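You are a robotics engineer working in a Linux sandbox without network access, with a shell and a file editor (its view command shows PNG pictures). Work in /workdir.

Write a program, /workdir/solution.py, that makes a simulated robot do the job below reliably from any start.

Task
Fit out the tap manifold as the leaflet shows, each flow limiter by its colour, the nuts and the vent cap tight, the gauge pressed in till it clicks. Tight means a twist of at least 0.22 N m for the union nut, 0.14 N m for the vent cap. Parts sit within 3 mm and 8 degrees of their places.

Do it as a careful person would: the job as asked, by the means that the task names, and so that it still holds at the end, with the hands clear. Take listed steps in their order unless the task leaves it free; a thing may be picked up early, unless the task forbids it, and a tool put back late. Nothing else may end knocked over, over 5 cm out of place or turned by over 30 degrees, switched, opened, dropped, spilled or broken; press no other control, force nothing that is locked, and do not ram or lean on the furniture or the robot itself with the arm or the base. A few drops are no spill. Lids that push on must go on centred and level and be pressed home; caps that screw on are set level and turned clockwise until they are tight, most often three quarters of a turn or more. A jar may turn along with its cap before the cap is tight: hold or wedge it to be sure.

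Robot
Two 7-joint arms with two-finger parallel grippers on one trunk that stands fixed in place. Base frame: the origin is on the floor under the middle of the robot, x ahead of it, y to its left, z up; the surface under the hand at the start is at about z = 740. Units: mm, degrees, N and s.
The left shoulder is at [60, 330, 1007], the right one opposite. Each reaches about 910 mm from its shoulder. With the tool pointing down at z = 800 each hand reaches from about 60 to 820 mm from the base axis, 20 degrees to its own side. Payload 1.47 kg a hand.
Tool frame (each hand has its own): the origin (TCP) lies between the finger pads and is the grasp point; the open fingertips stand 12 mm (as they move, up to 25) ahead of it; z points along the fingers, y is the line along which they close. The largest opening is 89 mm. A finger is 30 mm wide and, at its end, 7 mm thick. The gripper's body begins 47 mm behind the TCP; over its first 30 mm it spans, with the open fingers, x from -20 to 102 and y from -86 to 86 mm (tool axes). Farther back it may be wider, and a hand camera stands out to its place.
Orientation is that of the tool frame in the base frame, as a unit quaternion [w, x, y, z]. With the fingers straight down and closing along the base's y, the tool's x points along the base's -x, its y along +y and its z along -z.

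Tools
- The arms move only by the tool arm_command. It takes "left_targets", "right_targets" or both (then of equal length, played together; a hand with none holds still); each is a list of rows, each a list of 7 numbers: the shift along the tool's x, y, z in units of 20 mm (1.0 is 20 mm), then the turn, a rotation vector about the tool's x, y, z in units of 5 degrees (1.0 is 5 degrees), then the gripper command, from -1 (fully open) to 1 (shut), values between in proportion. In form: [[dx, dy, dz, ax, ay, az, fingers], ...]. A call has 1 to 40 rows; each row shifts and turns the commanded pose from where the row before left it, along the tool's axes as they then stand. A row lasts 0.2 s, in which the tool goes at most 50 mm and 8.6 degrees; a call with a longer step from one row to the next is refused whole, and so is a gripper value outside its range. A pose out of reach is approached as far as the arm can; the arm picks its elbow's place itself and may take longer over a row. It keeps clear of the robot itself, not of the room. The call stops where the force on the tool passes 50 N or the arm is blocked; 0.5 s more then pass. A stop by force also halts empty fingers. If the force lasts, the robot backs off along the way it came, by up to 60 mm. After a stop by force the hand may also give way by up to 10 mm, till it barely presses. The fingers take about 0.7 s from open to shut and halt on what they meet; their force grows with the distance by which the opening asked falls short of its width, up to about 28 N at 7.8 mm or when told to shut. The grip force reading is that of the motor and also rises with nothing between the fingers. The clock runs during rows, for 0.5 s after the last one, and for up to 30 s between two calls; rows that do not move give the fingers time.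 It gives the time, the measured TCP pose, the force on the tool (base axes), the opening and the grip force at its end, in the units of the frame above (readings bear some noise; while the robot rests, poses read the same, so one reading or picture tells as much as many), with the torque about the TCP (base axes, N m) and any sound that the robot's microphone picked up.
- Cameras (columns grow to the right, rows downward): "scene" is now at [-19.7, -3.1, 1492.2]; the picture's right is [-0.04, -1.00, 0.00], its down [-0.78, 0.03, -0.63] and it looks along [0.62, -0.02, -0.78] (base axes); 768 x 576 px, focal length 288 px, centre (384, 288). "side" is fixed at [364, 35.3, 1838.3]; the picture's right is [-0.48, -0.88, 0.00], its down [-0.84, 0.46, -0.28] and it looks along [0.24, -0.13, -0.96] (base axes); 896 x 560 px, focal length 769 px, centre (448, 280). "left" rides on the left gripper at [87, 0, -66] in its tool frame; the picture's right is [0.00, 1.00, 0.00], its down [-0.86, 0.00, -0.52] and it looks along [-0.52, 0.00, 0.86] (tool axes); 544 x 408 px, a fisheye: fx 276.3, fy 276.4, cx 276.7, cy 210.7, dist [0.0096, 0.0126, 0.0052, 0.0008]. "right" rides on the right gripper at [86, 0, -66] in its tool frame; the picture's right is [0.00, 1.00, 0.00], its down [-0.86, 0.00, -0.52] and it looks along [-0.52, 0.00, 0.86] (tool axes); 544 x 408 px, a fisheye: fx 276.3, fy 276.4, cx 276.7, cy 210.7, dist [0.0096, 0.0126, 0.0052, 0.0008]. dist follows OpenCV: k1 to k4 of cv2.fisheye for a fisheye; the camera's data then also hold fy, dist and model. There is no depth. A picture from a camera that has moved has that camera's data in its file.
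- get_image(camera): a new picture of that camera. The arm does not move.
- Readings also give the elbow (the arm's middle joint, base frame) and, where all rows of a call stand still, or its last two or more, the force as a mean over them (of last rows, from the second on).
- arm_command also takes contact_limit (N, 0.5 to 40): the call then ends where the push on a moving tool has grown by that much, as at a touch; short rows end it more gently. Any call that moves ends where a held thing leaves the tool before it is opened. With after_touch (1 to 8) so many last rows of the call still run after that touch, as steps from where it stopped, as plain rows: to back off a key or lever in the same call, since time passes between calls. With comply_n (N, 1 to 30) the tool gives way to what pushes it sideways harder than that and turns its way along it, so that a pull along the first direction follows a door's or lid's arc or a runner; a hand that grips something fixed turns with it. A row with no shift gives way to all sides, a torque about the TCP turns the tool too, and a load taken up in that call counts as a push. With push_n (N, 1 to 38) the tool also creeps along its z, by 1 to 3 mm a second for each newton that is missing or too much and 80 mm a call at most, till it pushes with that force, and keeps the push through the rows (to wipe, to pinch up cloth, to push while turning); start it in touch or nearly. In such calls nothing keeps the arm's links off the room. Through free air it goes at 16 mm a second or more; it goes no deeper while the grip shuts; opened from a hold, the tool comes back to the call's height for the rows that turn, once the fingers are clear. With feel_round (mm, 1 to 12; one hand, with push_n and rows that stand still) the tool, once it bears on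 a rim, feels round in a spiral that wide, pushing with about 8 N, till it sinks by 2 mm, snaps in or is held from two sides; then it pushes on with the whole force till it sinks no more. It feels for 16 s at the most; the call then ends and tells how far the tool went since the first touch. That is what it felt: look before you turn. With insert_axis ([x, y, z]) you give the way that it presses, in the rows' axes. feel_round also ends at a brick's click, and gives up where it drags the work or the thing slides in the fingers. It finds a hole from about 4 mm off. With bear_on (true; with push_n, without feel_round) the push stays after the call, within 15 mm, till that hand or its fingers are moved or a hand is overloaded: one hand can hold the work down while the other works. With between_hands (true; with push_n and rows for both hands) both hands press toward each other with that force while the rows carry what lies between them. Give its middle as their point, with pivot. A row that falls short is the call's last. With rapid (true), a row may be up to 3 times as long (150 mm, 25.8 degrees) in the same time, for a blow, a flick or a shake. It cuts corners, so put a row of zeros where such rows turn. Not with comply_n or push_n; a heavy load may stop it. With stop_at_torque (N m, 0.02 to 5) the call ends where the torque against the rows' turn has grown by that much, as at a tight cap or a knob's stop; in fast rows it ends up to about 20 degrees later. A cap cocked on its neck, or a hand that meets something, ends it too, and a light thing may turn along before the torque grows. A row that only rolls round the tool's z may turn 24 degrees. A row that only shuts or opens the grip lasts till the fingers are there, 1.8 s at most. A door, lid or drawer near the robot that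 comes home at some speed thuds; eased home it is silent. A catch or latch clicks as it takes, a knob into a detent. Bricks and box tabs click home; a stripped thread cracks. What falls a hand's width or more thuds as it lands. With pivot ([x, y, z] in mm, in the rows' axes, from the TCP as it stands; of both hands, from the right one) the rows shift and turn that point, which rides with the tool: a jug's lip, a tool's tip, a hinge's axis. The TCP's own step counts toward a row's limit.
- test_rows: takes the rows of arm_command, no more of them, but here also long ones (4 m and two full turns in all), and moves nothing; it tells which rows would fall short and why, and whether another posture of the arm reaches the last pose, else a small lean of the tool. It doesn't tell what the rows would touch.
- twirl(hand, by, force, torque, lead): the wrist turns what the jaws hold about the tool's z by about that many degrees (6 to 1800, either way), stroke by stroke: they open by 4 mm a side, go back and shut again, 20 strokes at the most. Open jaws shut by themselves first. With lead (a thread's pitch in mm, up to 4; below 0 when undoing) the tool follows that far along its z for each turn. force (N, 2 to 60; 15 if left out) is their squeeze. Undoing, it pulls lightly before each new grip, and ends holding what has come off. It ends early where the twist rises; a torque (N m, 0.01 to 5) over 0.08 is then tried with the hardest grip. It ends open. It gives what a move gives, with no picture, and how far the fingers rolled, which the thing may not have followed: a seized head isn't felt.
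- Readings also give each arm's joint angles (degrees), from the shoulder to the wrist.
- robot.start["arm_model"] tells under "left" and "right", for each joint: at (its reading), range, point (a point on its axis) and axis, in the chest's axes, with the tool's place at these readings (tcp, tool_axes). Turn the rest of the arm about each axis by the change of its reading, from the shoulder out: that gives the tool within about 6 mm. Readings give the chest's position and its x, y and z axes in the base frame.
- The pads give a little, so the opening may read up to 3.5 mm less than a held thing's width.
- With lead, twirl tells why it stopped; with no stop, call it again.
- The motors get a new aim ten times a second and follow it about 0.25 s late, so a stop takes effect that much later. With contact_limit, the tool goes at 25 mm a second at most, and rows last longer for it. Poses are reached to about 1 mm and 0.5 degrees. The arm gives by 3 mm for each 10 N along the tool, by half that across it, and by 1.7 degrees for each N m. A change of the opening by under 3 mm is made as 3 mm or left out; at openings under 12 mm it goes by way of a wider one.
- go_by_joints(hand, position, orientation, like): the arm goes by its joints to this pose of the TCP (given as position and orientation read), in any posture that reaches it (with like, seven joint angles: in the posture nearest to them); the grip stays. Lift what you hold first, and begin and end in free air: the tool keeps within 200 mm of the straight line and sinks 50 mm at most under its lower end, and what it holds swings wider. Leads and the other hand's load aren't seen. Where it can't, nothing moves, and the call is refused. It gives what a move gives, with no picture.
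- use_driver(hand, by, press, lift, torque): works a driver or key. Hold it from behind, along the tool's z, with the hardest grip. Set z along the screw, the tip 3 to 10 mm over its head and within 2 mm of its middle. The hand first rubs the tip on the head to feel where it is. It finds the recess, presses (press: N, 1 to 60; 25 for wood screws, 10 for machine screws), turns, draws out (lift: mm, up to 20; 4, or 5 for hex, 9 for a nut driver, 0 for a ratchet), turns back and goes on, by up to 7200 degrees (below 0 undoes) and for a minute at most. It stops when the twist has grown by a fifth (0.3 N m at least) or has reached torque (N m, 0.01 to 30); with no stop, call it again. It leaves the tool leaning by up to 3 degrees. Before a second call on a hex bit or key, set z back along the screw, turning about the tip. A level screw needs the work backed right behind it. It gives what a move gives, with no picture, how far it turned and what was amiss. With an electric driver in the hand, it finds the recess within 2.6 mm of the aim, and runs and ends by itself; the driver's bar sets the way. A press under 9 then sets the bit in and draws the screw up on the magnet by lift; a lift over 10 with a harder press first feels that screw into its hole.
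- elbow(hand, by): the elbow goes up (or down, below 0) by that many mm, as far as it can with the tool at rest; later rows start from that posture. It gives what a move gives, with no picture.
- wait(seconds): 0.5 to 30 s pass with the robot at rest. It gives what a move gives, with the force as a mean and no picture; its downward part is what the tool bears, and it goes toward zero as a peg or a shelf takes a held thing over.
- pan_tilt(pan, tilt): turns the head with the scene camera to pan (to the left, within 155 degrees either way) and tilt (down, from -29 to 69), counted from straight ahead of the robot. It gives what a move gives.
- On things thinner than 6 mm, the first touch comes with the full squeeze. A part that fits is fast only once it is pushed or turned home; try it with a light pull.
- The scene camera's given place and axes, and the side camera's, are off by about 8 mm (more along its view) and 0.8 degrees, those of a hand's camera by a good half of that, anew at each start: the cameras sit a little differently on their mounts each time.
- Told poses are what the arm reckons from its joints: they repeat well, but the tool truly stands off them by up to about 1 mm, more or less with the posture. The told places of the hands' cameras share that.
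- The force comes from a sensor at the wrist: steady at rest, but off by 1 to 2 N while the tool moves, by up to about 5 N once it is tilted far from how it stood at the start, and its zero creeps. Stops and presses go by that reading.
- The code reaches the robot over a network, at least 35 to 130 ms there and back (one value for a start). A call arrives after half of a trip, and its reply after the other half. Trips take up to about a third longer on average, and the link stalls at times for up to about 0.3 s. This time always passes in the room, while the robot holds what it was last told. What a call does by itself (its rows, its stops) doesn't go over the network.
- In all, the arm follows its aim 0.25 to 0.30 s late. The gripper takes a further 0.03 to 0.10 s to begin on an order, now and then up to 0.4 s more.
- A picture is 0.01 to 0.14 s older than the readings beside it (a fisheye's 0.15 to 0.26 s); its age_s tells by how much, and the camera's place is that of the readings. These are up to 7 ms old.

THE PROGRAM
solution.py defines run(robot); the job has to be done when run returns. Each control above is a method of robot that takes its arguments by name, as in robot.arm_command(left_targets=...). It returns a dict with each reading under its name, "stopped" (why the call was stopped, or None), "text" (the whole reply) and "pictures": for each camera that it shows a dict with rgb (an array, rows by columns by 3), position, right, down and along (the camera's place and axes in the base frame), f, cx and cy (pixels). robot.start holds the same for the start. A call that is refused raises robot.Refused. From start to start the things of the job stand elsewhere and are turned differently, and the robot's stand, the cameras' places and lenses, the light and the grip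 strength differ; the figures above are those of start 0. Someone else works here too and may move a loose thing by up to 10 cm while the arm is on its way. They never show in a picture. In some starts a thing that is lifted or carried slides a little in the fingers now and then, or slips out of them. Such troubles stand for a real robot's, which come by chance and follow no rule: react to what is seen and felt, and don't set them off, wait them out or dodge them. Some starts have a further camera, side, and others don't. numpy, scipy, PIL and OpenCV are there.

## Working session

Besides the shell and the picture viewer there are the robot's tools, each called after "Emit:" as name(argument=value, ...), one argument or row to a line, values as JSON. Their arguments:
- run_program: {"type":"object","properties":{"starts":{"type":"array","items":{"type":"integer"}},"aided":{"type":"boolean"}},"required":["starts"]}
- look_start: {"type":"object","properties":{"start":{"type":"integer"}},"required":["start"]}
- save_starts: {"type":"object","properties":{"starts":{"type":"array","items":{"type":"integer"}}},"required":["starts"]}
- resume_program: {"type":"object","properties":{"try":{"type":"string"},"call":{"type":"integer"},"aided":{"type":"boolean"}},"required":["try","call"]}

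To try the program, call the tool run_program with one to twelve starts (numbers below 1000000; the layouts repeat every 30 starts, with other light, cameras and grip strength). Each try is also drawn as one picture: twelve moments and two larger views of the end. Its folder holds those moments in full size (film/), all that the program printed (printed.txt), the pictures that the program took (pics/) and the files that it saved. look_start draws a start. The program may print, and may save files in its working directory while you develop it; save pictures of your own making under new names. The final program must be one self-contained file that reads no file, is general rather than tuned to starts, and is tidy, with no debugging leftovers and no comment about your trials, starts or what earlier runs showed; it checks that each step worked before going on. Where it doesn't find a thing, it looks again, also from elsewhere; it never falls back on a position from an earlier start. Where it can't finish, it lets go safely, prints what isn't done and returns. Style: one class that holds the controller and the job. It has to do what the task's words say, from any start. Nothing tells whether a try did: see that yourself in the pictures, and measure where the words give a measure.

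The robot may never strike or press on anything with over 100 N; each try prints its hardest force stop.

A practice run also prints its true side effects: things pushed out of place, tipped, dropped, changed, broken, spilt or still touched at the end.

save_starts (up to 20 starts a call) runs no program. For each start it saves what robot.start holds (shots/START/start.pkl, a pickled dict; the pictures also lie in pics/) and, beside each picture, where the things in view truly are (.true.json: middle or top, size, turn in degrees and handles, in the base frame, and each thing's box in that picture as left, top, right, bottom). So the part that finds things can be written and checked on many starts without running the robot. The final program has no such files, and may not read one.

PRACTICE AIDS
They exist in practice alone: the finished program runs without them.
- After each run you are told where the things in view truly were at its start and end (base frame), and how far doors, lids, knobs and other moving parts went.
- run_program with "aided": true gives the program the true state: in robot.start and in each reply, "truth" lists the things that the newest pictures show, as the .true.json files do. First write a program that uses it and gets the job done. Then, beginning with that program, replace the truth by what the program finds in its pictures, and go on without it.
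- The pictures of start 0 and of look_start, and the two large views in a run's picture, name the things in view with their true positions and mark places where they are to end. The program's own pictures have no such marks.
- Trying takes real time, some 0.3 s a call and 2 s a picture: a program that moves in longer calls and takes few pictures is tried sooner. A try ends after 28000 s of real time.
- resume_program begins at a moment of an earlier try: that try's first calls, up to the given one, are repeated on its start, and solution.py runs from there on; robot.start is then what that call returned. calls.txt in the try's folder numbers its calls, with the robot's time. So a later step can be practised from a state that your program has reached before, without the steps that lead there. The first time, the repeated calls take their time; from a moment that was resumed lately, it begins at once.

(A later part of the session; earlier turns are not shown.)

```bash
cd /workdir; ls; wc -l src/*; cat src/a_head.py src/b_geometry.py src/c_pictures.py
```

```text
__pycache__
base.py
cal0.py
cal1.py
d1.py
ds.py
e1.py
e2.py
e3.py
e4.py
e5.py
e6.py
e7.py
e8.py
e9.py
ed.py
geo.py
kin.py
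m1.py
m2.py
m3.py
mk.sh
off.py
p1.py
p2.py
p3.py
p4.py
p5.py
pics
runs
s1.py
shots
show.py
sm.sh
solution.py
src
src_020
st.py
start0
t1.py
t10.py
t11.py
t12.py
t13.py
t14.py
t2.py
t3.py
t4.py
t5.py
t6.py
t7.py
t8.py
t9.py
tmp
v.py
x1.py
x2.py
x3.py
x4.py
   96 src/a_head.py
   92 src/b_geometry.py
  117 src/c_pictures.py
  239 src/d_finding.py
  144 src/e_arms.py
  176 src/f_planning.py
   83 src/g_survey.py
  134 src/h_handling.py
  115 src/i_righting.py
   87 src/j_fastening.py
  130 src/k_job.py
  128 src/z_dev.py
 1541 total
"""Fits out the tap manifold: strainers, flow limiters, hose tails, union nuts, gauge, vent cap."""
import itertools
from types import SimpleNamespace

import cv2
import numpy as np
from scipy import ndimage
from scipy.optimize import least_squares
from scipy.spatial.transform import Rotation

UP = np.array([0.0, 0.0, 1.0])
SIDES = {'left': 1, 'right': -1}
TABLE, TRUNK = 740.0, 200.0
FULL_OPENING = 89.0
STILL = ((0, 0, 0), (0, 0, 0))
AREA = ((250, 960), (-560, 580))
COLOURS = {'green': 2, 'orange': 1, 'blue': 1}

# Hues as (direction, spread, full strength) of the log chroma (red, blue over green) less the table's.
HUES = {
    'steel': (27, 24, 0.17), 'brass': (-55, 30, 0.3), 'red': (3, 20, 0.7),
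    'green': (-143, 35, 0.38), 'orange': (-40, 22, 0.62), 'blue': (108, 28, 0.45),
}

# body: cylinders as (bottom, top, radius); marks: circles on the top as (radius, brightening outward);
# under: such circles on the foot; grasp: height of the finger's lowest corner over the foot, and how far
# the axis lies ahead of it; lies: elevations of the axis when toppled; settles: the lean it rights by itself.
KINDS = {
    'strainer': SimpleNamespace(count=4, hue='steel', body=[(0, 20, 8)], marks=[(5.2, 1), (8, -1)], under=[],
                                width=16, grasp=(7.5, 5), lies=(0,), settles=24),
    'tail': SimpleNamespace(count=4, hue='steel', body=[(0, 12, 12), (12, 40, 5.8)], marks=[(3.3, 1)], under=[],
                            width=12, grasp=(19, 6), lies=(-14,), settles=24),
    'nut': SimpleNamespace(count=4, hue='brass', body=[(0, 25, 16.5)], marks=[(6.5, 1), (16, -1)], under=[(12.7, 1)],
                           width=33, grasp=(6, 9), lies=(0,), settles=24),
    'gauge': SimpleNamespace(count=1, hue='white', body=[(0, 15, 5), (15, 26, 8.5), (26, 42, 22)], marks=[(20, -1)],
                             under=[], width=44, grasp=(27, 8), lies=(0, 33), settles=0),
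    'cap': SimpleNamespace(count=1, hue='red', body=[(0, 18, 13)], marks=[(13, -1)], under=[(8.3, 1)],
                           width=26.5, grasp=(5, 8), lies=(0,), settles=24),
    **{colour: SimpleNamespace(count=count, hue=colour, body=[(0, 16, 8)], marks=[(3.6, -1), (5.2, 1)],
                               under=[(3.6, -1), (5.2, 1)], width=16, grasp=(6, 4), lies=(0,), settles=24)
       for colour, count in COLOURS.items()},
}
TOPPLED_HUES = {'strainer': 'white', 'tail': 'white', 'gauge': 'any'}

# Each kind at its socket, as heights over the socket's top: where its foot first has to find its way,
# how far it is then led in, and where it comes to rest. guide: the circles to aim at, and their height.
FITS = {
    'strainer': SimpleNamespace(entry=0, led=-5, rest=-24, guide=([(8.85, 1)], 0)),
    'tail': SimpleNamespace(entry=12, led=5, rest=3, guide=([(3.6, -1), (5.2, 1)], 12)),
    'nut': SimpleNamespace(entry=43, led=12, rest=-6.5, guide=([(3.3, 1)], 43)),
    'gauge': SimpleNamespace(entry=0, led=-4, rest=-14.5, guide=([(6.0, 1)], 0)),
    'cap': SimpleNamespace(entry=4, led=4, rest=-6, guide=None),
    **{colour: SimpleNamespace(entry=0, led=-3, rest=-4, guide=([(8.85, 1)], 0)) for colour in COLOURS},
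}
TIGHT = {'nut': 0.22, 'cap': 0.14}
TURNING_TILTS = (-22, -13, -4, 10, 25, 40, 64)
LOOKING_ATTITUDES = [*itertools.product(range(-160, 161, 20), (0, 15)), *itertools.product((-20, 0, 20), (30, 45, 60))]
TWIST_MARGIN = 0.13
SPARE_MOVES = 30
THREAD_PITCH, THREAD_TURNS = 2.0, 3

# The manifold's sockets from the gauge's end on, with their heights over the table.
SOCKET_NAMES = ('the gauge port', 'tap 1', 'tap 2', 'tap 3', 'tap 4', 'the vent')
SOCKET_PITCH = 66.0
SOCKET_HEIGHTS = (66.5, 75, 75, 75, 75, 64)
PORT_BORE, GAUGE_BORE, PLATE_HEIGHT = 8.85, 6.0, 4.0
LEAFLET_WIDTH, LEAFLET_LENGTH, LEAFLET_LEAN = 420.0, 303.0, 30.0
# Step 3 on the leaflet, from its foot's middle: the key's swatches and the limiters drawn over the four taps.
LEAFLET_KEY = {'blue': (135, 265), 'orange': (162, 265), 'green': (189, 265)}
LEAFLET_TAPS = ((105.5, 243), (123.5, 240.5), (142, 238), (160.5, 235.5))


class Setback(Exception):
    """A step did not work out."""


class Job:
    """The controller of both arms, the hand cameras' vision, and the job itself."""

    def __init__(self, robot):
        self.robot = robot
        self.reading = robot.start
        self.aim = {hand: self.pose(hand) for hand in SIDES}
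        self.opening = dict.fromkeys(SIDES, FULL_OPENING)
        self.mounts = {hand: np.zeros(7) for hand in SIDES}
        self.lens_places = {hand: [] for hand in SIDES}
        self.parked = set()
        self.sounds = ''
        self.surveys = 0
        self.sockets = self.leaflet = self.colours = self.held = None
        self.own_sockets = {}
        self.fitted = [[] for _ in SOCKET_HEIGHTS]
        self.parts = []
        self.scenery = self.fixtures = np.empty((0, 3))
        self.unrest, self.random = 0, np.random.default_rng(0)

    # ---------------------------------------------------------------- geometry

    @staticmethod
    def heading(yaw):
        return np.array([np.cos(np.radians(yaw)), np.sin(np.radians(yaw)), 0.0])

    @classmethod
    def direction(cls, azimuth, elevation):
        return cls.heading(azimuth) * np.cos(np.radians(elevation)) + UP * np.sin(np.radians(elevation))

    @staticmethod
    def azimuth(vector):
        return np.degrees(np.arctan2(vector[1], vector[0]))

    @staticmethod
    def about_vertical(angle):
        return Rotation.from_euler('z', angle, degrees=True).as_matrix()

    @classmethod
    def attitude(cls, yaw, tilt):
        """Tool axes with the fingers leaning out along yaw by tilt, and the camera on the far side."""
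        c, s = np.cos(np.radians(tilt)), np.sin(np.radians(tilt))
        return cls.about_vertical(yaw) @ np.array([[c, 0, s], [0, -1, 0], [s, 0, -c]])

    @staticmethod
    def frame(axis):
        """Axes whose z is this axis, with a level y."""
        side = np.cross(UP, axis) + [0, 1e-9, 0]
        side /= np.linalg.norm(side)
        return np.stack([np.cross(side, axis), side, axis], 1)

    @staticmethod
    def height(kind):
        return KINDS[kind].body[-1][1]

    @staticmethod
    def widest(kind):
        return max(KINDS[kind].body, key=lambda cylinder: cylinder[2])

    @staticmethod
    def foot_height(kind, axis):
        """How high a part's foot is over its lowest point when its axis points that way."""
        return max(radius * np.hypot(*axis[:2]) - end * axis[2] for *ends, radius in KINDS[kind].body for end in ends)

    def resting(self, kind, place, axis):
        """The foot of a part that rests on the table, or on the manifold's plate, with its middle over the place."""
        floor = TABLE + PLATE_HEIGHT * self.on_manifold(place, 42)
        return np.append((place - axis * self.height(kind) / 2)[:2], floor + self.foot_height(kind, axis))

    @classmethod
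    def middle(cls, part):
        return part.foot + part.axis * cls.height(part.kind) / 2

    @staticmethod
    def fingertip(opening):
        """How far the fingertips stand ahead of the TCP: they swing on 55 mm links."""
        return np.sqrt(55 ** 2 - (opening / 2 - 9) ** 2) - 30

    @classmethod
    def gripper_boxes(cls, opening):
        """Fingers, palm, camera, wrist and its motor as boxes (low corner, high corner) in the tool frame."""
        tip, half = cls.fingertip(opening), opening / 2
        finger = [(half, half + 7.5, 12, 0), (half, half + 14, 45, 12),
                  (half - 8, half + 30, 58, 45), (half - 8, half + 50, 100, 58)]
        boxes = [[(-15, min(side * inner, side * outer), tip - back), (15, max(side * inner, side * outer), tip - front)]
                 for inner, outer, back, front in finger for side in (1, -1)]
        boxes += [[(-24, -55, -155), (30, 55, -47)], [(30, -22, -100), (112, 22, -60)],
                  [(-44, -44, -260), (44, 44, -150)], [(-112, -60, -290), (0, 60, -212)]]
        return np.array(boxes, float)

    @staticmethod
    def circle(radius, count=16):
        angles = np.linspace(0, 2 * np.pi, count, endpoint=False)
        return radius * np.stack([np.cos(angles), np.sin(angles), np.zeros(count)], -1)

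    @staticmethod
    def grid(centre, half, step):
        """A level square of points round the centre; rows run along x, columns along y."""
        offsets = np.arange(-round(half / step), round(half / step) + 1) * step
        x, y = np.meshgrid(offsets, offsets, indexing='ij')
        return np.asarray(centre, float) + np.stack([x, y, 0 * x], -1)

    @staticmethod
    def area_grid(height, step):
        x, y = np.meshgrid(np.arange(*AREA[0], step), np.arange(*AREA[1], step), indexing='ij')
        return np.stack([x, y, np.full(x.shape, height)], -1).astype(float)

    @staticmethod
    def apart(a, b):
        """The level distance between points."""
        return np.linalg.norm((np.asarray(a) - np.asarray(b))[..., :2], axis=-1)

    # ---------------------------------------------------------------- pictures

    def make_view(self, hand, picture):
        """A picture with its brightness and its colour relative to the table's, less what the hand hides."""
        axes = np.stack([picture['right'], picture['down'], picture['along']], 1)
        view = SimpleNamespace(hand=hand, lens=picture, told=(np.array(picture['position'], float), axes), hues={})
        self.place_camera(view, self.mounts[hand])
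        logs = np.log(cv2.GaussianBlur(picture['rgb'].astype(np.float32), (0, 0), 0.7) + 6)
        hidden = np.zeros(logs.shape[:2], np.uint8)
        position, attitude = self.pose(hand)
        fill = np.array(list(itertools.product(np.linspace(0, 1, 5), repeat=3)))
        for low, high in self.gripper_boxes(self.reading[hand + '_opening'])[:-3]:
            points = position + (low + fill * (high - low)) @ attitude.T
            points = points[(points - view.position) @ view.axes[:, 2] > 10]
            cv2.fillConvexPoly(hidden, cv2.convexHull(self.project(view, points).astype(np.int32)), 1)
        rows, columns = np.indices(hidden.shape)
        in_lens = np.hypot(columns - picture['cx'], rows - picture['cy']) < 1.05 * picture['f']
        view.clear = (in_lens & (cv2.dilate(hidden, np.ones((9, 9), np.uint8)) == 0)).astype(np.float32)
        colour = np.dstack([logs[..., 0] - logs[..., 1], logs[..., 2] - logs[..., 1], logs.mean(-1)])
        pixels = colour[::4, ::4][view.clear[::4, ::4] > 0]
        greenish = (pixels[:, 0] + pixels[:, 1] < -0.15) & (abs(pixels[:, 0] - pixels[:, 1]) < 0.45)
        colour -= np.median(pixels[greenish] if greenish.any() else pixels, 0)
        view.light = np.ascontiguousarray(colour[..., 2])
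        view.strength = np.hypot(colour[..., 0], colour[..., 1])
        view.direction = np.degrees(np.arctan2(colour[..., 1], colour[..., 0]))
        return view

    @staticmethod
    def place_camera(view, mount):
        """Corrects the told place of the camera by the shift, turn and zoom of its mount."""
        position, axes = view.told
        view.position = position + axes @ mount[:3]
        view.axes = axes @ cv2.Rodrigues(np.radians(mount[3:6]))[0]
        view.zoom = 1 + mount[6] / 100

    @staticmethod
    def project(view, points):
        x, y, z = np.moveaxis((np.asarray(points, float) - view.position) @ view.axes, -1, 0)
        off = np.maximum(np.hypot(x, y), 1e-9)
        angle = np.arctan2(off, z)
        scale = view.zoom * angle * np.polyval([*view.lens['dist'][::-1], 1], angle ** 2) / off
        return np.stack([view.lens['cx'] + view.lens['f'] * x * scale,
                         view.lens['cy'] + view.lens['fy'] * y * scale], -1)

    @staticmethod
    def unproject(view, pixel, height):
        """The point at this height that the pixel shows."""
        x = (pixel[0] - view.lens['cx']) / view.lens['f'] / view.zoom
        y = (pixel[1] - view.lens['cy']) / view.lens['fy'] / view.zoom
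        angle = bent = max(np.hypot(x, y), 1e-9)
        for _ in range(6):
            angle = bent / np.polyval([*view.lens['dist'][::-1], 1], angle ** 2)
        ray = view.axes @ [x * np.sin(angle) / bent, y * np.sin(angle) / bent, np.cos(angle)]
        return view.position + ray * (height - view.position[2]) / min(ray[2], -1e-3)

    def sample(self, view, points, *layers):
        """Each layer's values at a two-dimensional array of points."""
        pixels = self.project(view, points).astype(np.float32)
        return [cv2.remap(layer, pixels, None, cv2.INTER_LINEAR) for layer in layers]

    @staticmethod
    def hue(view, name):
        """How far each pixel is of this hue, from 0 to 1; 'any' is all that differs from the table."""
        if name not in view.hues:
            if name == 'any':
                layer = np.maximum((view.strength - 0.07) / 0.08, (view.light - 0.3) / 0.2)
            elif name == 'white':
                layer = np.minimum(Job.hue(view, 'steel'), view.light / 0.2 + 0.25)
            else:
                direction, spread, full = HUES[name]
                off = abs((view.direction - direction + 180) % 360 - 180) / spread
                layer = np.clip((view.strength / full - 0.3) / 0.7, 0, 1) * np.clip(2.5 - 2 * off, 0, 1)
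            view.hues[name] = np.clip(layer, 0, 1).astype(np.float32)
        return view.hues[name]

    def match_outline(self, view, layer, body, foot, axes=np.eye(3), slack=6.0):
        """Fits the outline of a turned body to a layer; gives the score and the foot, or None if out of view."""
        middle = foot + axes[:, 2] * body[-1][1] / 2
        scale = view.lens['f'] / np.linalg.norm(middle - view.position)
        hulls = [self.project(view, foot + np.vstack([self.circle(radius) + z * UP for z in ends]) @ axes.T)
                 for *ends, radius in body]
        band, reach = int(np.ceil(4 * scale)), int(np.ceil(slack * scale))
        low = np.floor(np.vstack(hulls).min(0)).astype(int) - band - 1
        high = np.ceil(np.vstack(hulls).max(0)).astype(int) + band + 2
        if min(low - reach) < 0 or (high + reach > layer.shape[::-1]).any():
            return None
        inside = np.zeros((high - low)[::-1], np.uint8)
        for hull in hulls:
            cv2.fillConvexPoly(inside, cv2.convexHull(((hull - low) * 16).astype(np.int32)), 1, shift=4)
        if view.clear[low[1]:high[1], low[0]:high[0]][inside > 0].mean() < 0.9:
            return None
        outside = cv2.dilate(inside, cv2.getStructuringElement(cv2.MORPH_ELLIPSE, (2 * band + 1,) * 2)) - inside
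        weights = (inside / inside.sum() - outside / outside.sum()).astype(np.float32)
        window = np.s_[low[1] - reach:high[1] + reach, low[0] - reach:high[0] + reach]
        _, score, _, best = cv2.minMaxLoc(cv2.matchTemplate(layer[window] * view.clear[window], weights, cv2.TM_CCORR))
        found = self.unproject(view, self.project(view, middle) + best - reach, middle[2])
        return score, foot + found - middle

    def match_circles(self, view, centre, marks, slack=3.0, layer=None, axes=np.eye(3)):
        """Fits concentric edges, square to the axes' z, near the centre; gives the score (1 at best) and their centre."""
        step = 0.25
        size = max(radius for radius, _ in marks) + 2
        points = centre + self.grid((0, 0, 0), size + slack, step) @ axes.T
        patch, = self.sample(view, points, view.light if layer is None else layer)
        slopes = [ndimage.gaussian_filter(patch, 0.4 / step, order=order) / step for order in ((1, 0), (0, 1))]
        steepness = np.hypot(np.hypot(*slopes), 0.12)
        offsets = self.grid((0, 0, 0), size, step)
        distance = np.maximum(self.apart(offsets, (0, 0, 0)), step)
        rings = [(np.exp(-((distance - radius) / 0.6) ** 2), sign) for radius, sign in marks]
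        weights = sum(sign * ring / ring.sum() for ring, sign in rings) / len(marks)
        scores = sum(cv2.matchTemplate(slope / steepness, (weights * offsets[..., axis] / distance).astype(np.float32),
                                       cv2.TM_CCORR) for axis, slope in enumerate(slopes))
        peak = np.maximum(scores - scores.max() + 0.1 * abs(scores.max()) + 1e-6, 0)
        labels, _ = ndimage.label(peak)
        middle = np.array(ndimage.center_of_mass(peak, labels, labels.flat[scores.argmax()]))
        return float(scores.max()), centre + axes[:, :2] @ (middle - (len(scores) - 1) / 2) * step
```

```bash
cd /workdir; cat src/d_finding.py
```

```text
    # ---------------------------------------------------------------- finding things

    def mosaic(self, views, height, step, layer_of, steepest=45):
        """The mean over the views of a layer on a level plane of the work area."""
        points = self.area_grid(height, step)
        total, weight = 0, 1e-3
        for view in views:
            values, clear = self.sample(view, points, layer_of(view), view.clear)
            slant = self.apart(points, view.position) / (view.position[2] - height) / np.tan(np.radians(steepest))
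            share = clear * np.clip(1.5 - slant, 0.01, 1)
            total, weight = total + share * values, weight + share
        return points, (total / weight).astype(np.float32)

    @staticmethod
    def blob_filter(image, radius):
        """The mean over a disc less the mean over the band round it."""
        size = int(radius * 1.5) + 2
        distance = np.hypot(*np.mgrid[-size:size + 1, -size:size + 1])
        disc, band = distance <= radius, (distance > radius) & (distance <= size)
        return cv2.filter2D(image, -1, (disc / disc.sum() - band / band.sum()).astype(np.float32))

    def find_manifold(self, views):
        """The six sockets: a row of four dark bores in brass, with a smaller bore at the gauge's end."""
        step = 2.0
        points, brass = self.mosaic(views, TABLE + SOCKET_HEIGHTS[1], step, lambda view: self.hue(view, 'brass'))
        _, dark = self.mosaic(views, TABLE + SOCKET_HEIGHTS[1], step, lambda view: np.clip(-view.light - 0.4, 0, 1))
        bores = np.maximum(self.blob_filter(dark, PORT_BORE / step) * cv2.blur(brass, (15, 15)), 0)
        bores = np.sqrt(cv2.dilate(bores, np.ones((3, 3), np.uint8)))
        places = (np.arange(6) - 2.5) * SOCKET_PITCH
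        best = (0, None, None)
        for yaw in range(0, 180, 2):
            shifts = np.round(np.outer(places[1:5], self.heading(yaw)[:2]) / step).astype(int)
            row = np.mean([np.roll(bores, -shift, (0, 1)) for shift in shifts], 0)
            if row.max() > best[0]:
                best = (row.max(), points.reshape(-1, 3)[row.argmax()], yaw)
        score, centre, yaw = best
        if score < 0.2:
            return None
        heights = np.outer(TABLE + np.array(SOCKET_HEIGHTS), UP)
        rows = [centre * [1, 1, 0] + np.outer(way * places + shift * SOCKET_PITCH, self.heading(yaw)) + heights
                for way in (1, -1) for shift in (-1, 0, 1)]
        return max(rows, key=lambda sockets: self.match_sockets(views, sockets))

    def match_sockets(self, views, sockets):
        """How well the views show the gauge's bore, the four ports' bores and the vent's brass at these places."""
        total = 0
        for socket, bore in zip(sockets, (GAUGE_BORE, *[PORT_BORE] * 4, None)):
            scores = [self.match_circles(view, socket, [(bore, 1)], 8)[0] if bore else
                      self.sample(view, self.grid(socket, 10, 2), self.hue(view, 'brass'))[0].mean()
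                      for view in self.nearest(views, socket, 3)]
            total += np.median(scores or [0])
        return total

    def nearest(self, views, point, count):
        """The views that show the point most nearly from above."""
        seen = [view for view in views if self.sample(view, self.grid(point, 12, 12), view.clear)[0].min() > 0.5]
        return sorted(seen, key=lambda view: self.apart(view.position, point))[:count]

    def on_leaflet(self, leaflet, across, up):
        """Points of the leaflet (x, y and yaw of its foot's middle), to the right of and up from that middle."""
        lean = np.radians(LEAFLET_LEAN)
        slope = self.heading(leaflet[2]) * np.sin(lean) + UP * np.cos(lean)
        return (np.array([leaflet[0], leaflet[1], TABLE + 4]) + np.multiply.outer(across, self.heading(leaflet[2] - 90))
                + np.multiply.outer(up, slope))

    def find_leaflet(self, views):
        """The leaflet's foot: the near edge of the white sheet behind the manifold."""
        step, half = 3.0, LEAFLET_WIDTH / 2
        middle = self.sockets.mean(0)
        views = [view for view in views if view.position[0] > middle[0] - 20]
        points, white = self.mosaic(views, TABLE + 4, step, lambda view: self.hue(view, 'steel'))
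        behind = (points[..., 0] > middle[0] + 40) & (abs(points[..., 1] - middle[1]) < half)
        offsets = self.grid((0, 0, 0), half + 45, step)
        best = (0, None)
        for yaw in np.arange(-30, 30.1, 1.5):
            depth, across = offsets @ self.heading(yaw), abs(offsets @ self.heading(yaw - 90))
            sheet = (depth > 0) & (depth < 12) & (across < half)
            before = (depth < 0) & (depth > -12) & (across < half)
            beside = (depth > 0) & (depth < 12) & (across > half) & (across < half + 25)
            weights = sheet / sheet.sum() - before / before.sum() - 0.2 * beside / beside.sum()
            scores = cv2.filter2D(white, -1, weights.astype(np.float32), borderType=cv2.BORDER_CONSTANT) * behind
            if scores.max() > best[0]:
                best = (scores.max(), np.append(points.reshape(-1, 3)[scores.argmax(), :2], yaw))
        return best[1] if best[0] > 0.4 else None

    def manifold_axes(self):
        along = (self.sockets[5] - self.sockets[0]) * [1, 1, 0]
        along /= np.linalg.norm(along)
        return np.array([along, np.cross(UP, along)])

    def on_manifold(self, points, half_width):
        along, across = np.moveaxis((points - self.sockets.mean(0)) @ self.manifold_axes().T, -1, 0)
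        return (abs(along) < 165 + half_width) & (abs(across) < half_width)

    def under_leaflet(self, points, margin=0.0):
        offset = points - self.on_leaflet(self.leaflet, 0, 0)
        return ((offset @ self.heading(self.leaflet[2]) > -margin)
                & (abs(offset @ self.heading(self.leaflet[2] - 90)) < LEAFLET_WIDTH / 2 + margin))

    def match_part(self, view, kind, foot, slack=6.0):
        """Fits an upright part's outline; of the gauge, that of its white dial."""
        if kind == 'gauge':
            return self.match_outline(view, self.hue(view, 'white'), [(41, 42, 20)], foot, slack=slack)
        return self.match_outline(view, self.hue(view, KINDS[kind].hue), KINDS[kind].body, foot, slack=slack)

    def resting_axes(self, kind, step):
        """The ways in which a part's axis can point when it has come to rest."""
        return [UP, -UP] + [self.direction(azimuth, elevation)
                            for elevation in KINDS[kind].lies for azimuth in range(0, 360, step)]

    def match_resting(self, view, kind, place, axis, slack):
        """Fits the outline of a part that rests near the place with this axis; gives the score and the foot."""
        foot, layer = self.resting(kind, place, axis), self.hue(view, TOPPLED_HUES.get(kind, KINDS[kind].hue))
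        return self.match_outline(view, layer, KINDS[kind].body, foot, self.frame(axis), slack) or (0, foot)

    def match_ends(self, views, kind, foot, axis):
        """How much the circles on the part's ends speak for this pose. A lying nut's bores shine; others are dark."""
        spec, evidence = KINDS[kind], 0
        way = -1 if kind == 'nut' and abs(axis[2]) < 0.5 else 1
        ends = (foot, -axis, spec.under), (foot + axis * self.height(kind), axis, spec.marks)
        for view, (centre, outward, marks) in itertools.product(views, ends):
            sight = view.position - centre
            inner = [(radius, way * sign) for radius, sign in marks if radius < self.widest(kind)[2] - 1]
            if inner and sight @ outward > 0.45 * np.linalg.norm(sight):
                evidence += self.match_circles(view, centre, inner, 2.5, axes=self.frame(axis))[0] - 0.3
        return evidence

    def agree(self, fits):
        """The joint score and place of the best three fits of one part in different views."""
        scores, feet = map(np.array, zip(*sorted(fits, key=lambda fit: -fit[0])[:3]))
        foot = np.average(feet, 0, np.maximum(scores, 0.01))
        return scores.mean() - 0.02 * self.apart(feet, foot).mean() - 0.05 * (3 - len(scores)), foot

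    def find_parts(self, views):
        """All upright parts on the table: blobs of their hue whose outlines fit in several views."""
        step, found = 2.0, []
        for kind, spec in KINDS.items():
            _, top, radius = self.widest(kind)
            points, plane = self.mosaic(views, TABLE + top - 3, step, lambda view: self.hue(view, spec.hue))
            blobs = self.blob_filter(plane, radius / step)
            peaks = (blobs > 0.15) & (blobs == ndimage.maximum_filter(blobs, 9))
            peaks &= ~self.on_manifold(points, 30) & ~self.under_leaflet(points)
            for point in points[peaks]:
                foot = np.append(point[:2], TABLE)
                fits = [self.match_part(view, kind, foot) for view in self.nearest(views, point, 4)]
                if any(fits):
                    score, foot = self.agree(list(filter(None, fits)))
                    found.append(SimpleNamespace(kind=kind, foot=foot, axis=UP, score=score))
        parts = []
        for part in sorted(found, key=lambda part: -part.score):
            if part.score > 0.2 and all(self.apart(part.foot, other.foot) > 18 for other in parts):
                parts.append(part)
        return parts

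    def find_strays(self, views, kind):
        """Where a missing part may have come to rest, in any way up; the likeliest first."""
        step, radius, found = 2.0, self.widest(kind)[2], []
        hue = TOPPLED_HUES.get(kind, KINDS[kind].hue)
        points, plane = self.mosaic(views, TABLE + radius + 4, step, lambda view: self.hue(view, hue))
        blobs = self.blob_filter(plane, radius / step)
        peaks = (blobs > 0.15) & (blobs == ndimage.maximum_filter(blobs, 9))
        for point in points[peaks & ~self.on_manifold(points, 20) & ~self.under_leaflet(points)]:
            near, guesses = self.nearest(views, point, 3), []
            for axis in self.resting_axes(kind, 30) if near else ():
                score, foot = self.agree([self.match_resting(view, kind, point, axis, 9) for view in near])
                guesses.append(SimpleNamespace(kind=kind, foot=foot, axis=axis, score=score))
            found += sorted(guesses, key=lambda part: -part.score)[:1]
        for part in found:
            part.score -= 0.35 * (self.apart(self.fixtures, self.middle(part)) < 6).any()
        return sorted((part for part in found if part.score > 0.3), key=lambda part: -part.score)

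    def find_scenery(self, views, parts):
        """Points that fill all else that stands on the table: what no view sees the table through."""
        solid, filled = True, []
        for height in range(6, 90, 7):
            points, share = self.mosaic(views, TABLE + height, 4.0, lambda view: self.hue(view, 'any'))
            solid = solid & (share > 0.93)
            filled.append(solid)
        other = filled[1] & ~self.on_manifold(points, 52) & ~self.under_leaflet(points, 10)
        for part in parts:
            reach = np.hypot(self.widest(part.kind)[2], self.height(part.kind) / 2 * np.hypot(*part.axis[:2]))
            other &= self.apart(points, self.middle(part)) > reach + 6
        layers = [layer & other for layer in filled] + [np.zeros_like(other)]
        shells = [points[layer & ~ndimage.binary_erosion(layer & above)] * [1, 1, 0] + (TABLE + 6 + 7 * level) * UP
                  for level, (layer, above) in enumerate(zip(layers, layers[1:]))]
        return np.vstack(shells)

    def calibrate(self, hand, views):
        """Fits this hand's camera mount, and the manifold's place, to the port bores in its views."""
        views = [view for view in views if view.hand == hand]
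        middle = self.sockets.mean(0) * [1, 1, 0]

        def sockets_of(guess):
            return middle + np.append(guess[7:9], 0) + (self.sockets - middle) @ self.about_vertical(guess[9]).T

        def misses(guess):
            for view in views:
                self.place_camera(view, guess[:7])
            sockets = sockets_of(guess)
            pixels = [self.project(view, sockets[port]) - pixel for view, port, pixel in sightings]
            return np.concatenate([*pixels, guess[:7] / [8, 8, 8, 1.2, 1.2, 1.2, 1]])

        guess = np.append(self.mounts[hand], (0, 0, 0))
        for slack in (14, 4):
            sightings = []
            for view, port in itertools.product(views, range(1, 5)):
                bore = sockets_of(guess)[port]
                if self.nearest([view], bore, 1) and self.apart(view.position, bore) < 0.8 * (view.position - bore)[2]:
                    score, centre = self.match_circles(view, bore, [(PORT_BORE, 1)], slack)
                    if score > 0.5:
                        sightings.append((view, port, self.project(view, centre)))
            if len(sightings) < 6:
                raise Setback(f'the {hand} camera does not see the ports')
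            guess = least_squares(misses, guess, loss='soft_l1', f_scale=0.7).x
            misses(guess)
        self.mounts[hand], self.own_sockets[hand] = guess[:7], sockets_of(guess)

    def leaflet_tints(self, view):
        """How strongly the leaflet draws each colour over each tap; all zero where its key is not seen."""
        step = 0.5
        across, up = np.meshgrid(np.arange(70, 225, step), np.arange(205, 300, step), indexing='ij')
        patch, = self.sample(view, self.on_leaflet(self.leaflet, across, up), view.lens['rgb'])
        logs = np.log(patch.astype(np.float32) + 6)
        logs -= np.median(logs, (0, 1))
        chroma = logs - logs.mean(-1, keepdims=True)
        tints = {'blue': chroma[..., 2] - chroma[..., :2].max(-1), 'orange': chroma[..., 0] - chroma[..., 1:].max(-1),
                 'green': chroma[..., 1] - chroma[..., ::2].max(-1)}

        def around(colour, place, size, reach):
            layer = ndimage.gaussian_filter(tints[colour], size / step)
            cell = np.subtract(place, (across[0, 0], up[0, 0])) / step
            offsets = np.mgrid[-reach:reach + 0.1:step, -reach:reach + 0.1:step] / step
            return ndimage.map_coordinates(layer, offsets + cell[:, None, None], order=1)

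        key = np.min([around(colour, place, 3, 25) for colour, place in LEAFLET_KEY.items()], 0)
        shift = np.array(np.unravel_index(key.argmax(), key.shape)) * step - 25
        return (key.max() > 0.08) * np.array([[around(colour, shift + place, 1.2, 1).mean() for colour in COLOURS]
                                              for place in LEAFLET_TAPS])
```

```bash
cd /workdir; cat src/e_arms.py src/f_planning.py
```

```text
    # ---------------------------------------------------------------- the arms

    def pose(self, hand):
        w, x, y, z = self.reading[hand + '_orientation']
        return np.array(self.reading[hand + '_position'], float), Rotation.from_quat([x, y, z, w]).as_matrix()

    def force(self, hand):
        return np.array(self.reading[hand + '_contact_force'], float)

    def bearing(self, hand, point):
        """The direction from the hand's shoulder to the point."""
        shoulder = np.add(self.robot.start['arm_model'][hand]['point'][0], self.robot.start['chest position'])
        return self.azimuth(point - shoulder)

    def posture(self, hand, position, attitude):
        """Joint angles for this pose with the elbow up and little twist in the arm; None where out of reach."""
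        model = self.robot.start['arm_model'][hand]
        position = position - np.array(self.robot.start['chest position'])
        anchors, axes = np.array(model['point']), np.array(model['axis'])
        joints = np.array([-SIDES[hand] * self.bearing(hand, position), 15, 0, 115, 0, 30, 0])
        twists = 5.0 * np.eye(7)[[2, 4]]
        for _ in range(40):
            turn, shift, points, directions = np.eye(3), np.zeros(3), [], []
            for anchor, axis, angle in zip(anchors, axes, np.radians(joints - model['at'])):
                points.append(turn @ anchor + shift)
                directions.append(turn @ axis)
                step = cv2.Rodrigues(axis * angle)[0]
                turn, shift = turn @ step, shift + turn @ (anchor - step @ anchor)
            tcp = turn @ model['tcp'] + shift
            miss = np.append(position - tcp, 200 * cv2.Rodrigues(attitude @ model['tool_axes'] @ turn.T)[0])
            jacobian = np.vstack([np.cross(directions, tcp - points).T, 200 * np.transpose(directions), twists])
            change = np.degrees(np.linalg.solve(jacobian.T @ jacobian + 4 * np.eye(7),
                                                jacobian.T @ np.append(miss, -twists @ np.radians(joints))))
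            joints += change / max(1, abs(change).max() / 20)
            if abs(change).max() < 0.3:
                break
        low, high = np.transpose(model['range'])
        easy = (joints > low + 8).all() and (joints < high - 8).all() and joints[3] > 48
        return joints if easy and np.linalg.norm(miss) < 2 else None

    def note(self, reading):
        self.reading = reading
        self.sounds += ' '.join(line for line in reading['text'].splitlines() if line.startswith('heard'))

    def play(self, hand, steps, **options):
        """Plays steps (shift in mm, turn in degrees, in tool axes); tells whether they ran to their end."""
        self.parked.discard(hand)
        grip = 1 - 2 * self.opening[hand] / FULL_OPENING
        rows = [[*map(float, np.divide(shift, 20)), *map(float, np.divide(turn, 5)), float(grip)] for shift, turn in steps]
        for first in range(0, len(rows), 40):
            self.note(self.robot.arm_command(**{hand + '_targets': rows[first:first + 40]}, **options))
            lost = self.held is not None and not self.holding()
            if lost or self.reading['stopped']:
                self.aim[hand] = self.pose(hand)
                if lost:
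                    raise Setback(f'the {self.held.kind} slipped in the fingers')
                return False
        return True

    def move(self, hand, position, attitude=None, step=None, **options):
        """Goes straight to a pose, more slowly with a part in the hand; tells whether the tool got there."""
        step = step or (45 if self.held is None else 22)
        start, axes = self.aim[hand]
        attitude = axes if attitude is None else attitude
        turn = Rotation.from_matrix(axes.T @ attitude).as_rotvec(degrees=True)
        count = int(np.ceil(max(np.linalg.norm(position - start) / step, np.linalg.norm(turn) / 8, 1)))
        steps = [((position - start) / count @ axes @ cv2.Rodrigues(np.radians(turn) * row / count)[0], turn / count)
                 for row in range(count)]
        if not self.play(hand, steps, **options):
            return 'left the tool' in self.reading['stopped'] and self.move(hand, position, attitude, step, **options)
        distance, (reached, turned) = np.linalg.norm(position - start), self.pose(hand)
        arrived = np.linalg.norm(reached - position) < 4 + 0.01 * distance + 0.4 * np.linalg.norm(self.force(hand))
        trust = min(1.0, distance / 150 + np.linalg.norm(turn) / 30) if arrived else 1.0
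        self.aim[hand] = position + trust * (reached - position), turned if trust > 0.5 else attitude
        return arrived

    def rise(self, hand, by, **options):
        return self.move(hand, self.aim[hand][0] + by * UP, **options)

    def swing(self, hand, centre, angle, rise=0.0, step=7.0, **options):
        """Turns the tool about the vertical through the centre; tells whether it ran to the end."""
        position, attitude = self.aim[hand]
        pivot = np.append(centre[:2], position[2])
        count = int(np.ceil(abs(angle) / step))
        vertical = UP @ attitude
        if not self.play(hand, [(vertical * rise / count, vertical * angle / count)] * count,
                         pivot=[float(value) for value in (pivot - position) @ attitude], **options):
            return False
        turn = self.about_vertical(angle)
        self.aim[hand] = pivot + turn @ (position - pivot) + rise * UP, turn @ attitude
        return True

    def fingers(self, hand, opening):
        if opening != self.opening[hand]:
            self.opening[hand] = opening
            self.play(hand, [STILL])

    def rest(self):
        self.note(self.robot.wait(seconds=0.5))

    def see(self, hand):
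        """A view of the hand's camera, with the tool's pose by the camera's place, which is the steadier reading."""
        self.rest()
        view = self.make_view(hand, self.robot.get_image(camera=hand)['pictures'][hand])
        position, attitude = self.pose(hand)
        self.lens_places[hand].append((view.told[0] - position) @ attitude)
        view.tool = self.aim[hand] = view.told[0] - attitude @ np.mean(self.lens_places[hand], 0), attitude
        return view

    def parking(self, hand):
        position = np.array([400.0, 470.0 * SIDES[hand], TABLE + 260])
        return position, self.attitude(self.bearing(hand, position), 10)

    def twisted(self, hand, limit):
        """Whether the arm has strayed from its easy posture by more than the limit."""
        easy = self.posture(hand, *self.pose(hand))
        return easy is None or abs(easy - self.reading[hand + '_joint angles']).max() > limit

    def unwind(self, hand):
        """Goes by the joints to the parking place, in the easy posture."""
        position, attitude = self.parking(hand)
        x, y, z, w = map(float, Rotation.from_matrix(attitude).as_quat())
        for _ in range(3):
            try:
                self.note(self.robot.go_by_joints(hand=hand, position=position.tolist(), orientation=[w, x, y, z],
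                                                  like=self.posture(hand, position, attitude).tolist()))
                break
            except self.robot.Refused:
                self.rise(hand, 70)
        self.aim[hand] = self.pose(hand)

    def park(self, hand):
        if hand not in self.parked:
            self.travel(hand, *self.parking(hand))
            if self.twisted(hand, 15):
                self.unwind(hand)
            self.parked.add(hand)

    def use(self, hand):
        """Clears the way for this hand, and brings its arm back to the easy posture if it has strayed."""
        for other in SIDES:
            if other != hand or (self.held is None and self.twisted(hand, 30)):
                self.park(other)

    # ---------------------------------------------------------------- keeping clear

    def skin(self, body, foot, axes=np.eye(3)):
        """Points on the surface of a turned body."""
        rings = [self.circle(radius, int(radius * 1.3) + 4) + height * UP
                 for bottom, top, radius in body for height in np.linspace(bottom, top, int((top - bottom) / 7) + 2)]
        return foot + np.vstack(rings) @ axes.T

    def seat(self, kind, socket):
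        """Where the foot of this kind comes to rest at the socket."""
        return self.sockets[socket] + FITS[kind].rest * UP

    def obstacles(self, but=None):
        """Points on all that the hands must not meet; but names a part or a socket to leave out."""
        clouds = [self.scenery]
        if self.leaflet is not None:
            across, up = np.meshgrid(np.linspace(-0.5, 0.5, 43) * LEAFLET_WIDTH, np.linspace(0, LEAFLET_LENGTH, 31))
            clouds.append(self.on_leaflet(self.leaflet, across.ravel(), up.ravel()))
        if self.sockets is not None:
            middle = np.append(self.sockets.mean(0)[:2], TABLE)
            for half_length, half_width, heights in ((208, 46, [PLATE_HEIGHT]), (196, 17, [12, 22, 32, 43])):
                along, across, height = np.meshgrid(np.linspace(-half_length, half_length, 53),
                                                    np.linspace(-half_width, half_width, half_width // 4), heights)
                clouds.append(middle + np.stack([along, across, height], -1).reshape(-1, 3)
                              @ np.vstack([self.manifold_axes(), UP]))
            for socket, top in enumerate(self.sockets):
                if socket != but:
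                    clouds.append(self.skin([(-24, 0, 12.5)], top))
                    clouds += [self.skin(KINDS[kind].body, self.seat(kind, socket)) for kind in self.fitted[socket]]
        clouds += [self.skin(KINDS[part.kind].body, part.foot, self.frame(part.axis))
                   for part in self.parts if part is not but]
        return np.vstack(clouds)

    def clearance(self, cloud, position, attitude, opening, laden=False):
        """The least distance from the hand, and from what it holds if laden, to the cloud; 30 at the most."""
        boxes = self.gripper_boxes(opening)
        heights = position[2] - TABLE + (boxes * (UP @ attitude)).min(1).sum(1)
        over_table = min(heights[:4].min() + 7, heights[4:].min() - 6)
        if laden and self.held is not None:
            load = self.skin(KINDS[self.held.kind].body, self.held.foot, self.frame(self.held.axis))
            boxes = np.vstack([boxes, [[load.min(0), load.max(0)]]])
        near = (cloud - position) @ attitude
        near = near[((near > boxes.min((0, 1)) - 30) & (near < boxes.max((0, 1)) + 30)).all(1)]
        beyond = abs(near[:, None] - boxes.mean(1)) - (boxes[:, 1] - boxes[:, 0]) / 2
        distances = np.linalg.norm(np.maximum(beyond, 0), axis=-1) + np.minimum(beyond.max(-1), 0)
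        return distances.min(initial=min(30, over_table))

    def stopover(self, hand, *poses):
        """A pose between two that lets the wrist roll the right way round, with the fingers down; None if not needed."""
        bearings = np.array([self.bearing(hand, position) for position, _ in poses])
        rolls = ([self.azimuth(attitude[:, 1]) for _, attitude in poses] - bearings + 270) % 360 - 180
        tilts = np.degrees(np.arcsin([attitude[2, 0] for _, attitude in poses]))
        if np.ptp(rolls) > 60 and np.ptp(tilts) > 30 and tilts.max() > 35:
            roll = rolls[tilts.argmax()]
        elif np.ptp(bearings + rolls) > 140:
            roll = rolls.mean()
        else:
            return None
        position = np.clip(np.mean([position for position, _ in poses], 0), (400, -500, TABLE + 130), (600, 500, np.inf))
        return position, self.attitude(self.bearing(hand, position) + roll, 5)

    def travel(self, hand, position, attitude):
        """Goes up, across at the lowest level that is clear, and down to the pose."""
        while stopover := self.stopover(hand, self.aim[hand], (position, attitude)):
            self.travel(hand, *stopover)
        cloud, opening = self.obstacles(), self.reading[hand + '_opening']
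        start, axes = self.aim[hand]
        turn = Rotation.from_matrix(axes.T @ attitude).as_rotvec()

        def clear_at(level, corners):
            for begin, end, (low, high) in zip(corners, corners[1:], ((0, 1),) if len(corners) == 2 else ((0, 1), (1, 1))):
                count = int(max(self.apart(begin, end) / 20, np.linalg.norm(turn) / 0.15)) + 2
                for share in np.linspace(0, 1, count):
                    point = np.append((begin + share * (end - begin))[:2], level)
                    turned = axes @ cv2.Rodrigues(turn * (low + share * (high - low)))[0]
                    if self.clearance(cloud, point, turned, opening, laden=True) < 9:
                        return False
            return True

        lowest = max(start[2], position[2])
        detour = np.array([min(start[0], position[0], 600), (start[1] + position[1]) / 2, 0])
        routes = [(lowest + extra, corners) for corners in ([start, position], [start, detour, position])
                  for extra in np.arange(0, max(TABLE + 215 - lowest, 1), 12)]
        level, corners = next((route for route in routes if clear_at(*route)), routes[-1])
        arrived = level - start[2] < 1 or self.rise(hand, level - start[2]) or self.pose(hand)[0][2] > level - 10
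        for corner in corners[1:]:
            arrived = arrived and self.move(hand, np.append(corner[:2], level), attitude)
        if not (arrived and (level - position[2] < 1 or self.move(hand, position))):
            raise Setback(f'the {hand} hand did not get through')

    def grasp_pose(self, kind, foot, yaw, tilt):
        """The tool's pose that holds an upright part with its foot there."""
        height, ahead = KINDS[kind].grasp
        ahead = np.clip(2.5 / np.tan(np.radians(max(tilt, 1))), ahead, 13)
        attitude = self.attitude(yaw, tilt)
        corner = attitude @ [-15, 0, self.fingertip(KINDS[kind].width)]
        return foot + height * UP - ahead * self.heading(yaw) - corner, attitude

    def awkwardness(self, hand, cloud, position, attitude, opening):
        """What a pose costs for its twist of the arm and its lack of room; infinite where it cannot be used."""
        room = self.clearance(cloud, position, attitude, opening)
        wrist = position - 250 * attitude[:, 2]
        joints = self.posture(hand, position, attitude) if room > -3 and wrist[0] > TRUNK else None
        if joints is None or self.posture(hand, np.append(position[:2], TABLE + 160), attitude) is None:
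            return np.inf
        return ((max(0, 9 - room) / 3) ** 2 + (np.hypot(joints[2], joints[4]) / 45) ** 2
                + (max(0, 65 - joints[3]) / 15) ** 2 + self.unrest * self.random.random())

    def best_yaw(self, hand, kind, foot, tilt, cloud):
        """The cheapest way to hold the part there at this tilt, as (cost, yaw)."""
        best = (np.inf, None)
        for off in sorted(range(-84, 85, 12), key=abs):
            if (off / 50) ** 2 < best[0]:
                yaw = self.bearing(hand, foot) + off
                pose = self.grasp_pose(kind, foot, yaw, tilt)
                cost = (off / 50) ** 2 + self.awkwardness(hand, cloud, *pose, KINDS[kind].width + 12)
                best = min(best, (cost, yaw), key=lambda choice: choice[0])
        return best

    def plan_carry(self, part, socket=None):
        """The hand, the tilt and the yaws to take an upright part, and to bring it to the socket if one is given."""
        source, target = self.obstacles(but=part), self.obstacles(but=socket)
        best = SimpleNamespace(cost=np.inf)
        for hand, tilt in itertools.product(SIDES, (15, 5, 25, 32, 39, 46)):
            cost, goal_yaw = ((tilt - 15) / 15) ** 2, None
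            if cost < best.cost and socket is not None:
                goal = self.sockets[socket] + FITS[part.kind].led * UP
                there, goal_yaw = self.best_yaw(hand, part.kind, goal, tilt, target)
                cost += there
            if cost < best.cost:
                here, yaw = self.best_yaw(hand, part.kind, part.foot, tilt, source)
                if cost + here < best.cost:
                    best = SimpleNamespace(cost=cost + here, hand=hand, tilt=tilt, yaw=yaw, goal_yaw=goal_yaw)
        return best

    def free_spots(self, cloud):
        """Bare places on the table before the manifold, the roomiest first."""
        spots = self.grid((470, 0, TABLE), 270, 30).reshape(-1, 3)
        spots = spots[abs(spots[:, 0] - 470) < 100]
        cloud = cloud[cloud[:, 0] < 700]
        room = np.array([self.apart(cloud, spot).min(initial=75) for spot in spots])
        return spots[np.argsort(0.02 * self.apart(spots, (490, 0, 0)) - room)][:max(8, (room > 40).sum())]

    def plan_landing(self, hand, hold, cloud):
        """The cheapest spot and yaw to set down a part that is held so, as (cost, spot, yaw)."""
        best = (np.inf, None, None)
        for (rank, spot), off in itertools.product(enumerate(self.free_spots(cloud)), (0, 15, -15)):
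            cost = rank / 25 + abs(off) / 30
            if cost < best[0]:
                yaw = self.bearing(hand, spot) + off
                attitude = self.attitude(yaw, hold.tilt)
                position = self.resting(hold.kind, spot, attitude @ hold.axis) - attitude @ hold.foot
                cost += self.awkwardness(hand, cloud, position, attitude, hold.width + 10)
                best = min(best, (cost, spot, yaw), key=lambda choice: choice[0])
        return best

    def camera_pose(self, hand, place, yaw, tilt):
        """The tool's pose that puts its camera at this place."""
        start = self.robot.start
        w, x, y, z = start[hand + '_orientation']
        offset = Rotation.from_quat([x, y, z, w]).inv().apply(
            np.subtract(start['pictures'][hand]['position'], start[hand + '_position']))
        attitude = self.attitude(yaw, tilt)
        return place - attitude @ offset, attitude

    def look_at(self, hand, point, yaw, tilt, height=135):
        """A close view of the point from as nearly above as the hand gets; None if it gets nowhere near."""
        cloud, opening = self.obstacles(), self.reading[hand + '_opening']
        for ahead, extra in itertools.product((0, 25, -25, 50, -50), range(0, 151, 15)):
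            back = (height + extra) * np.tan(np.radians(max(0, tilt - 27))) - ahead
            pose = self.camera_pose(hand, point + (height + extra) * UP - back * self.heading(yaw), yaw, tilt)
            if self.clearance(cloud, *pose, opening, laden=True) > 12 and self.posture(hand, *pose) is not None:
                self.travel(hand, *pose)
                return self.see(hand)
        return None
```

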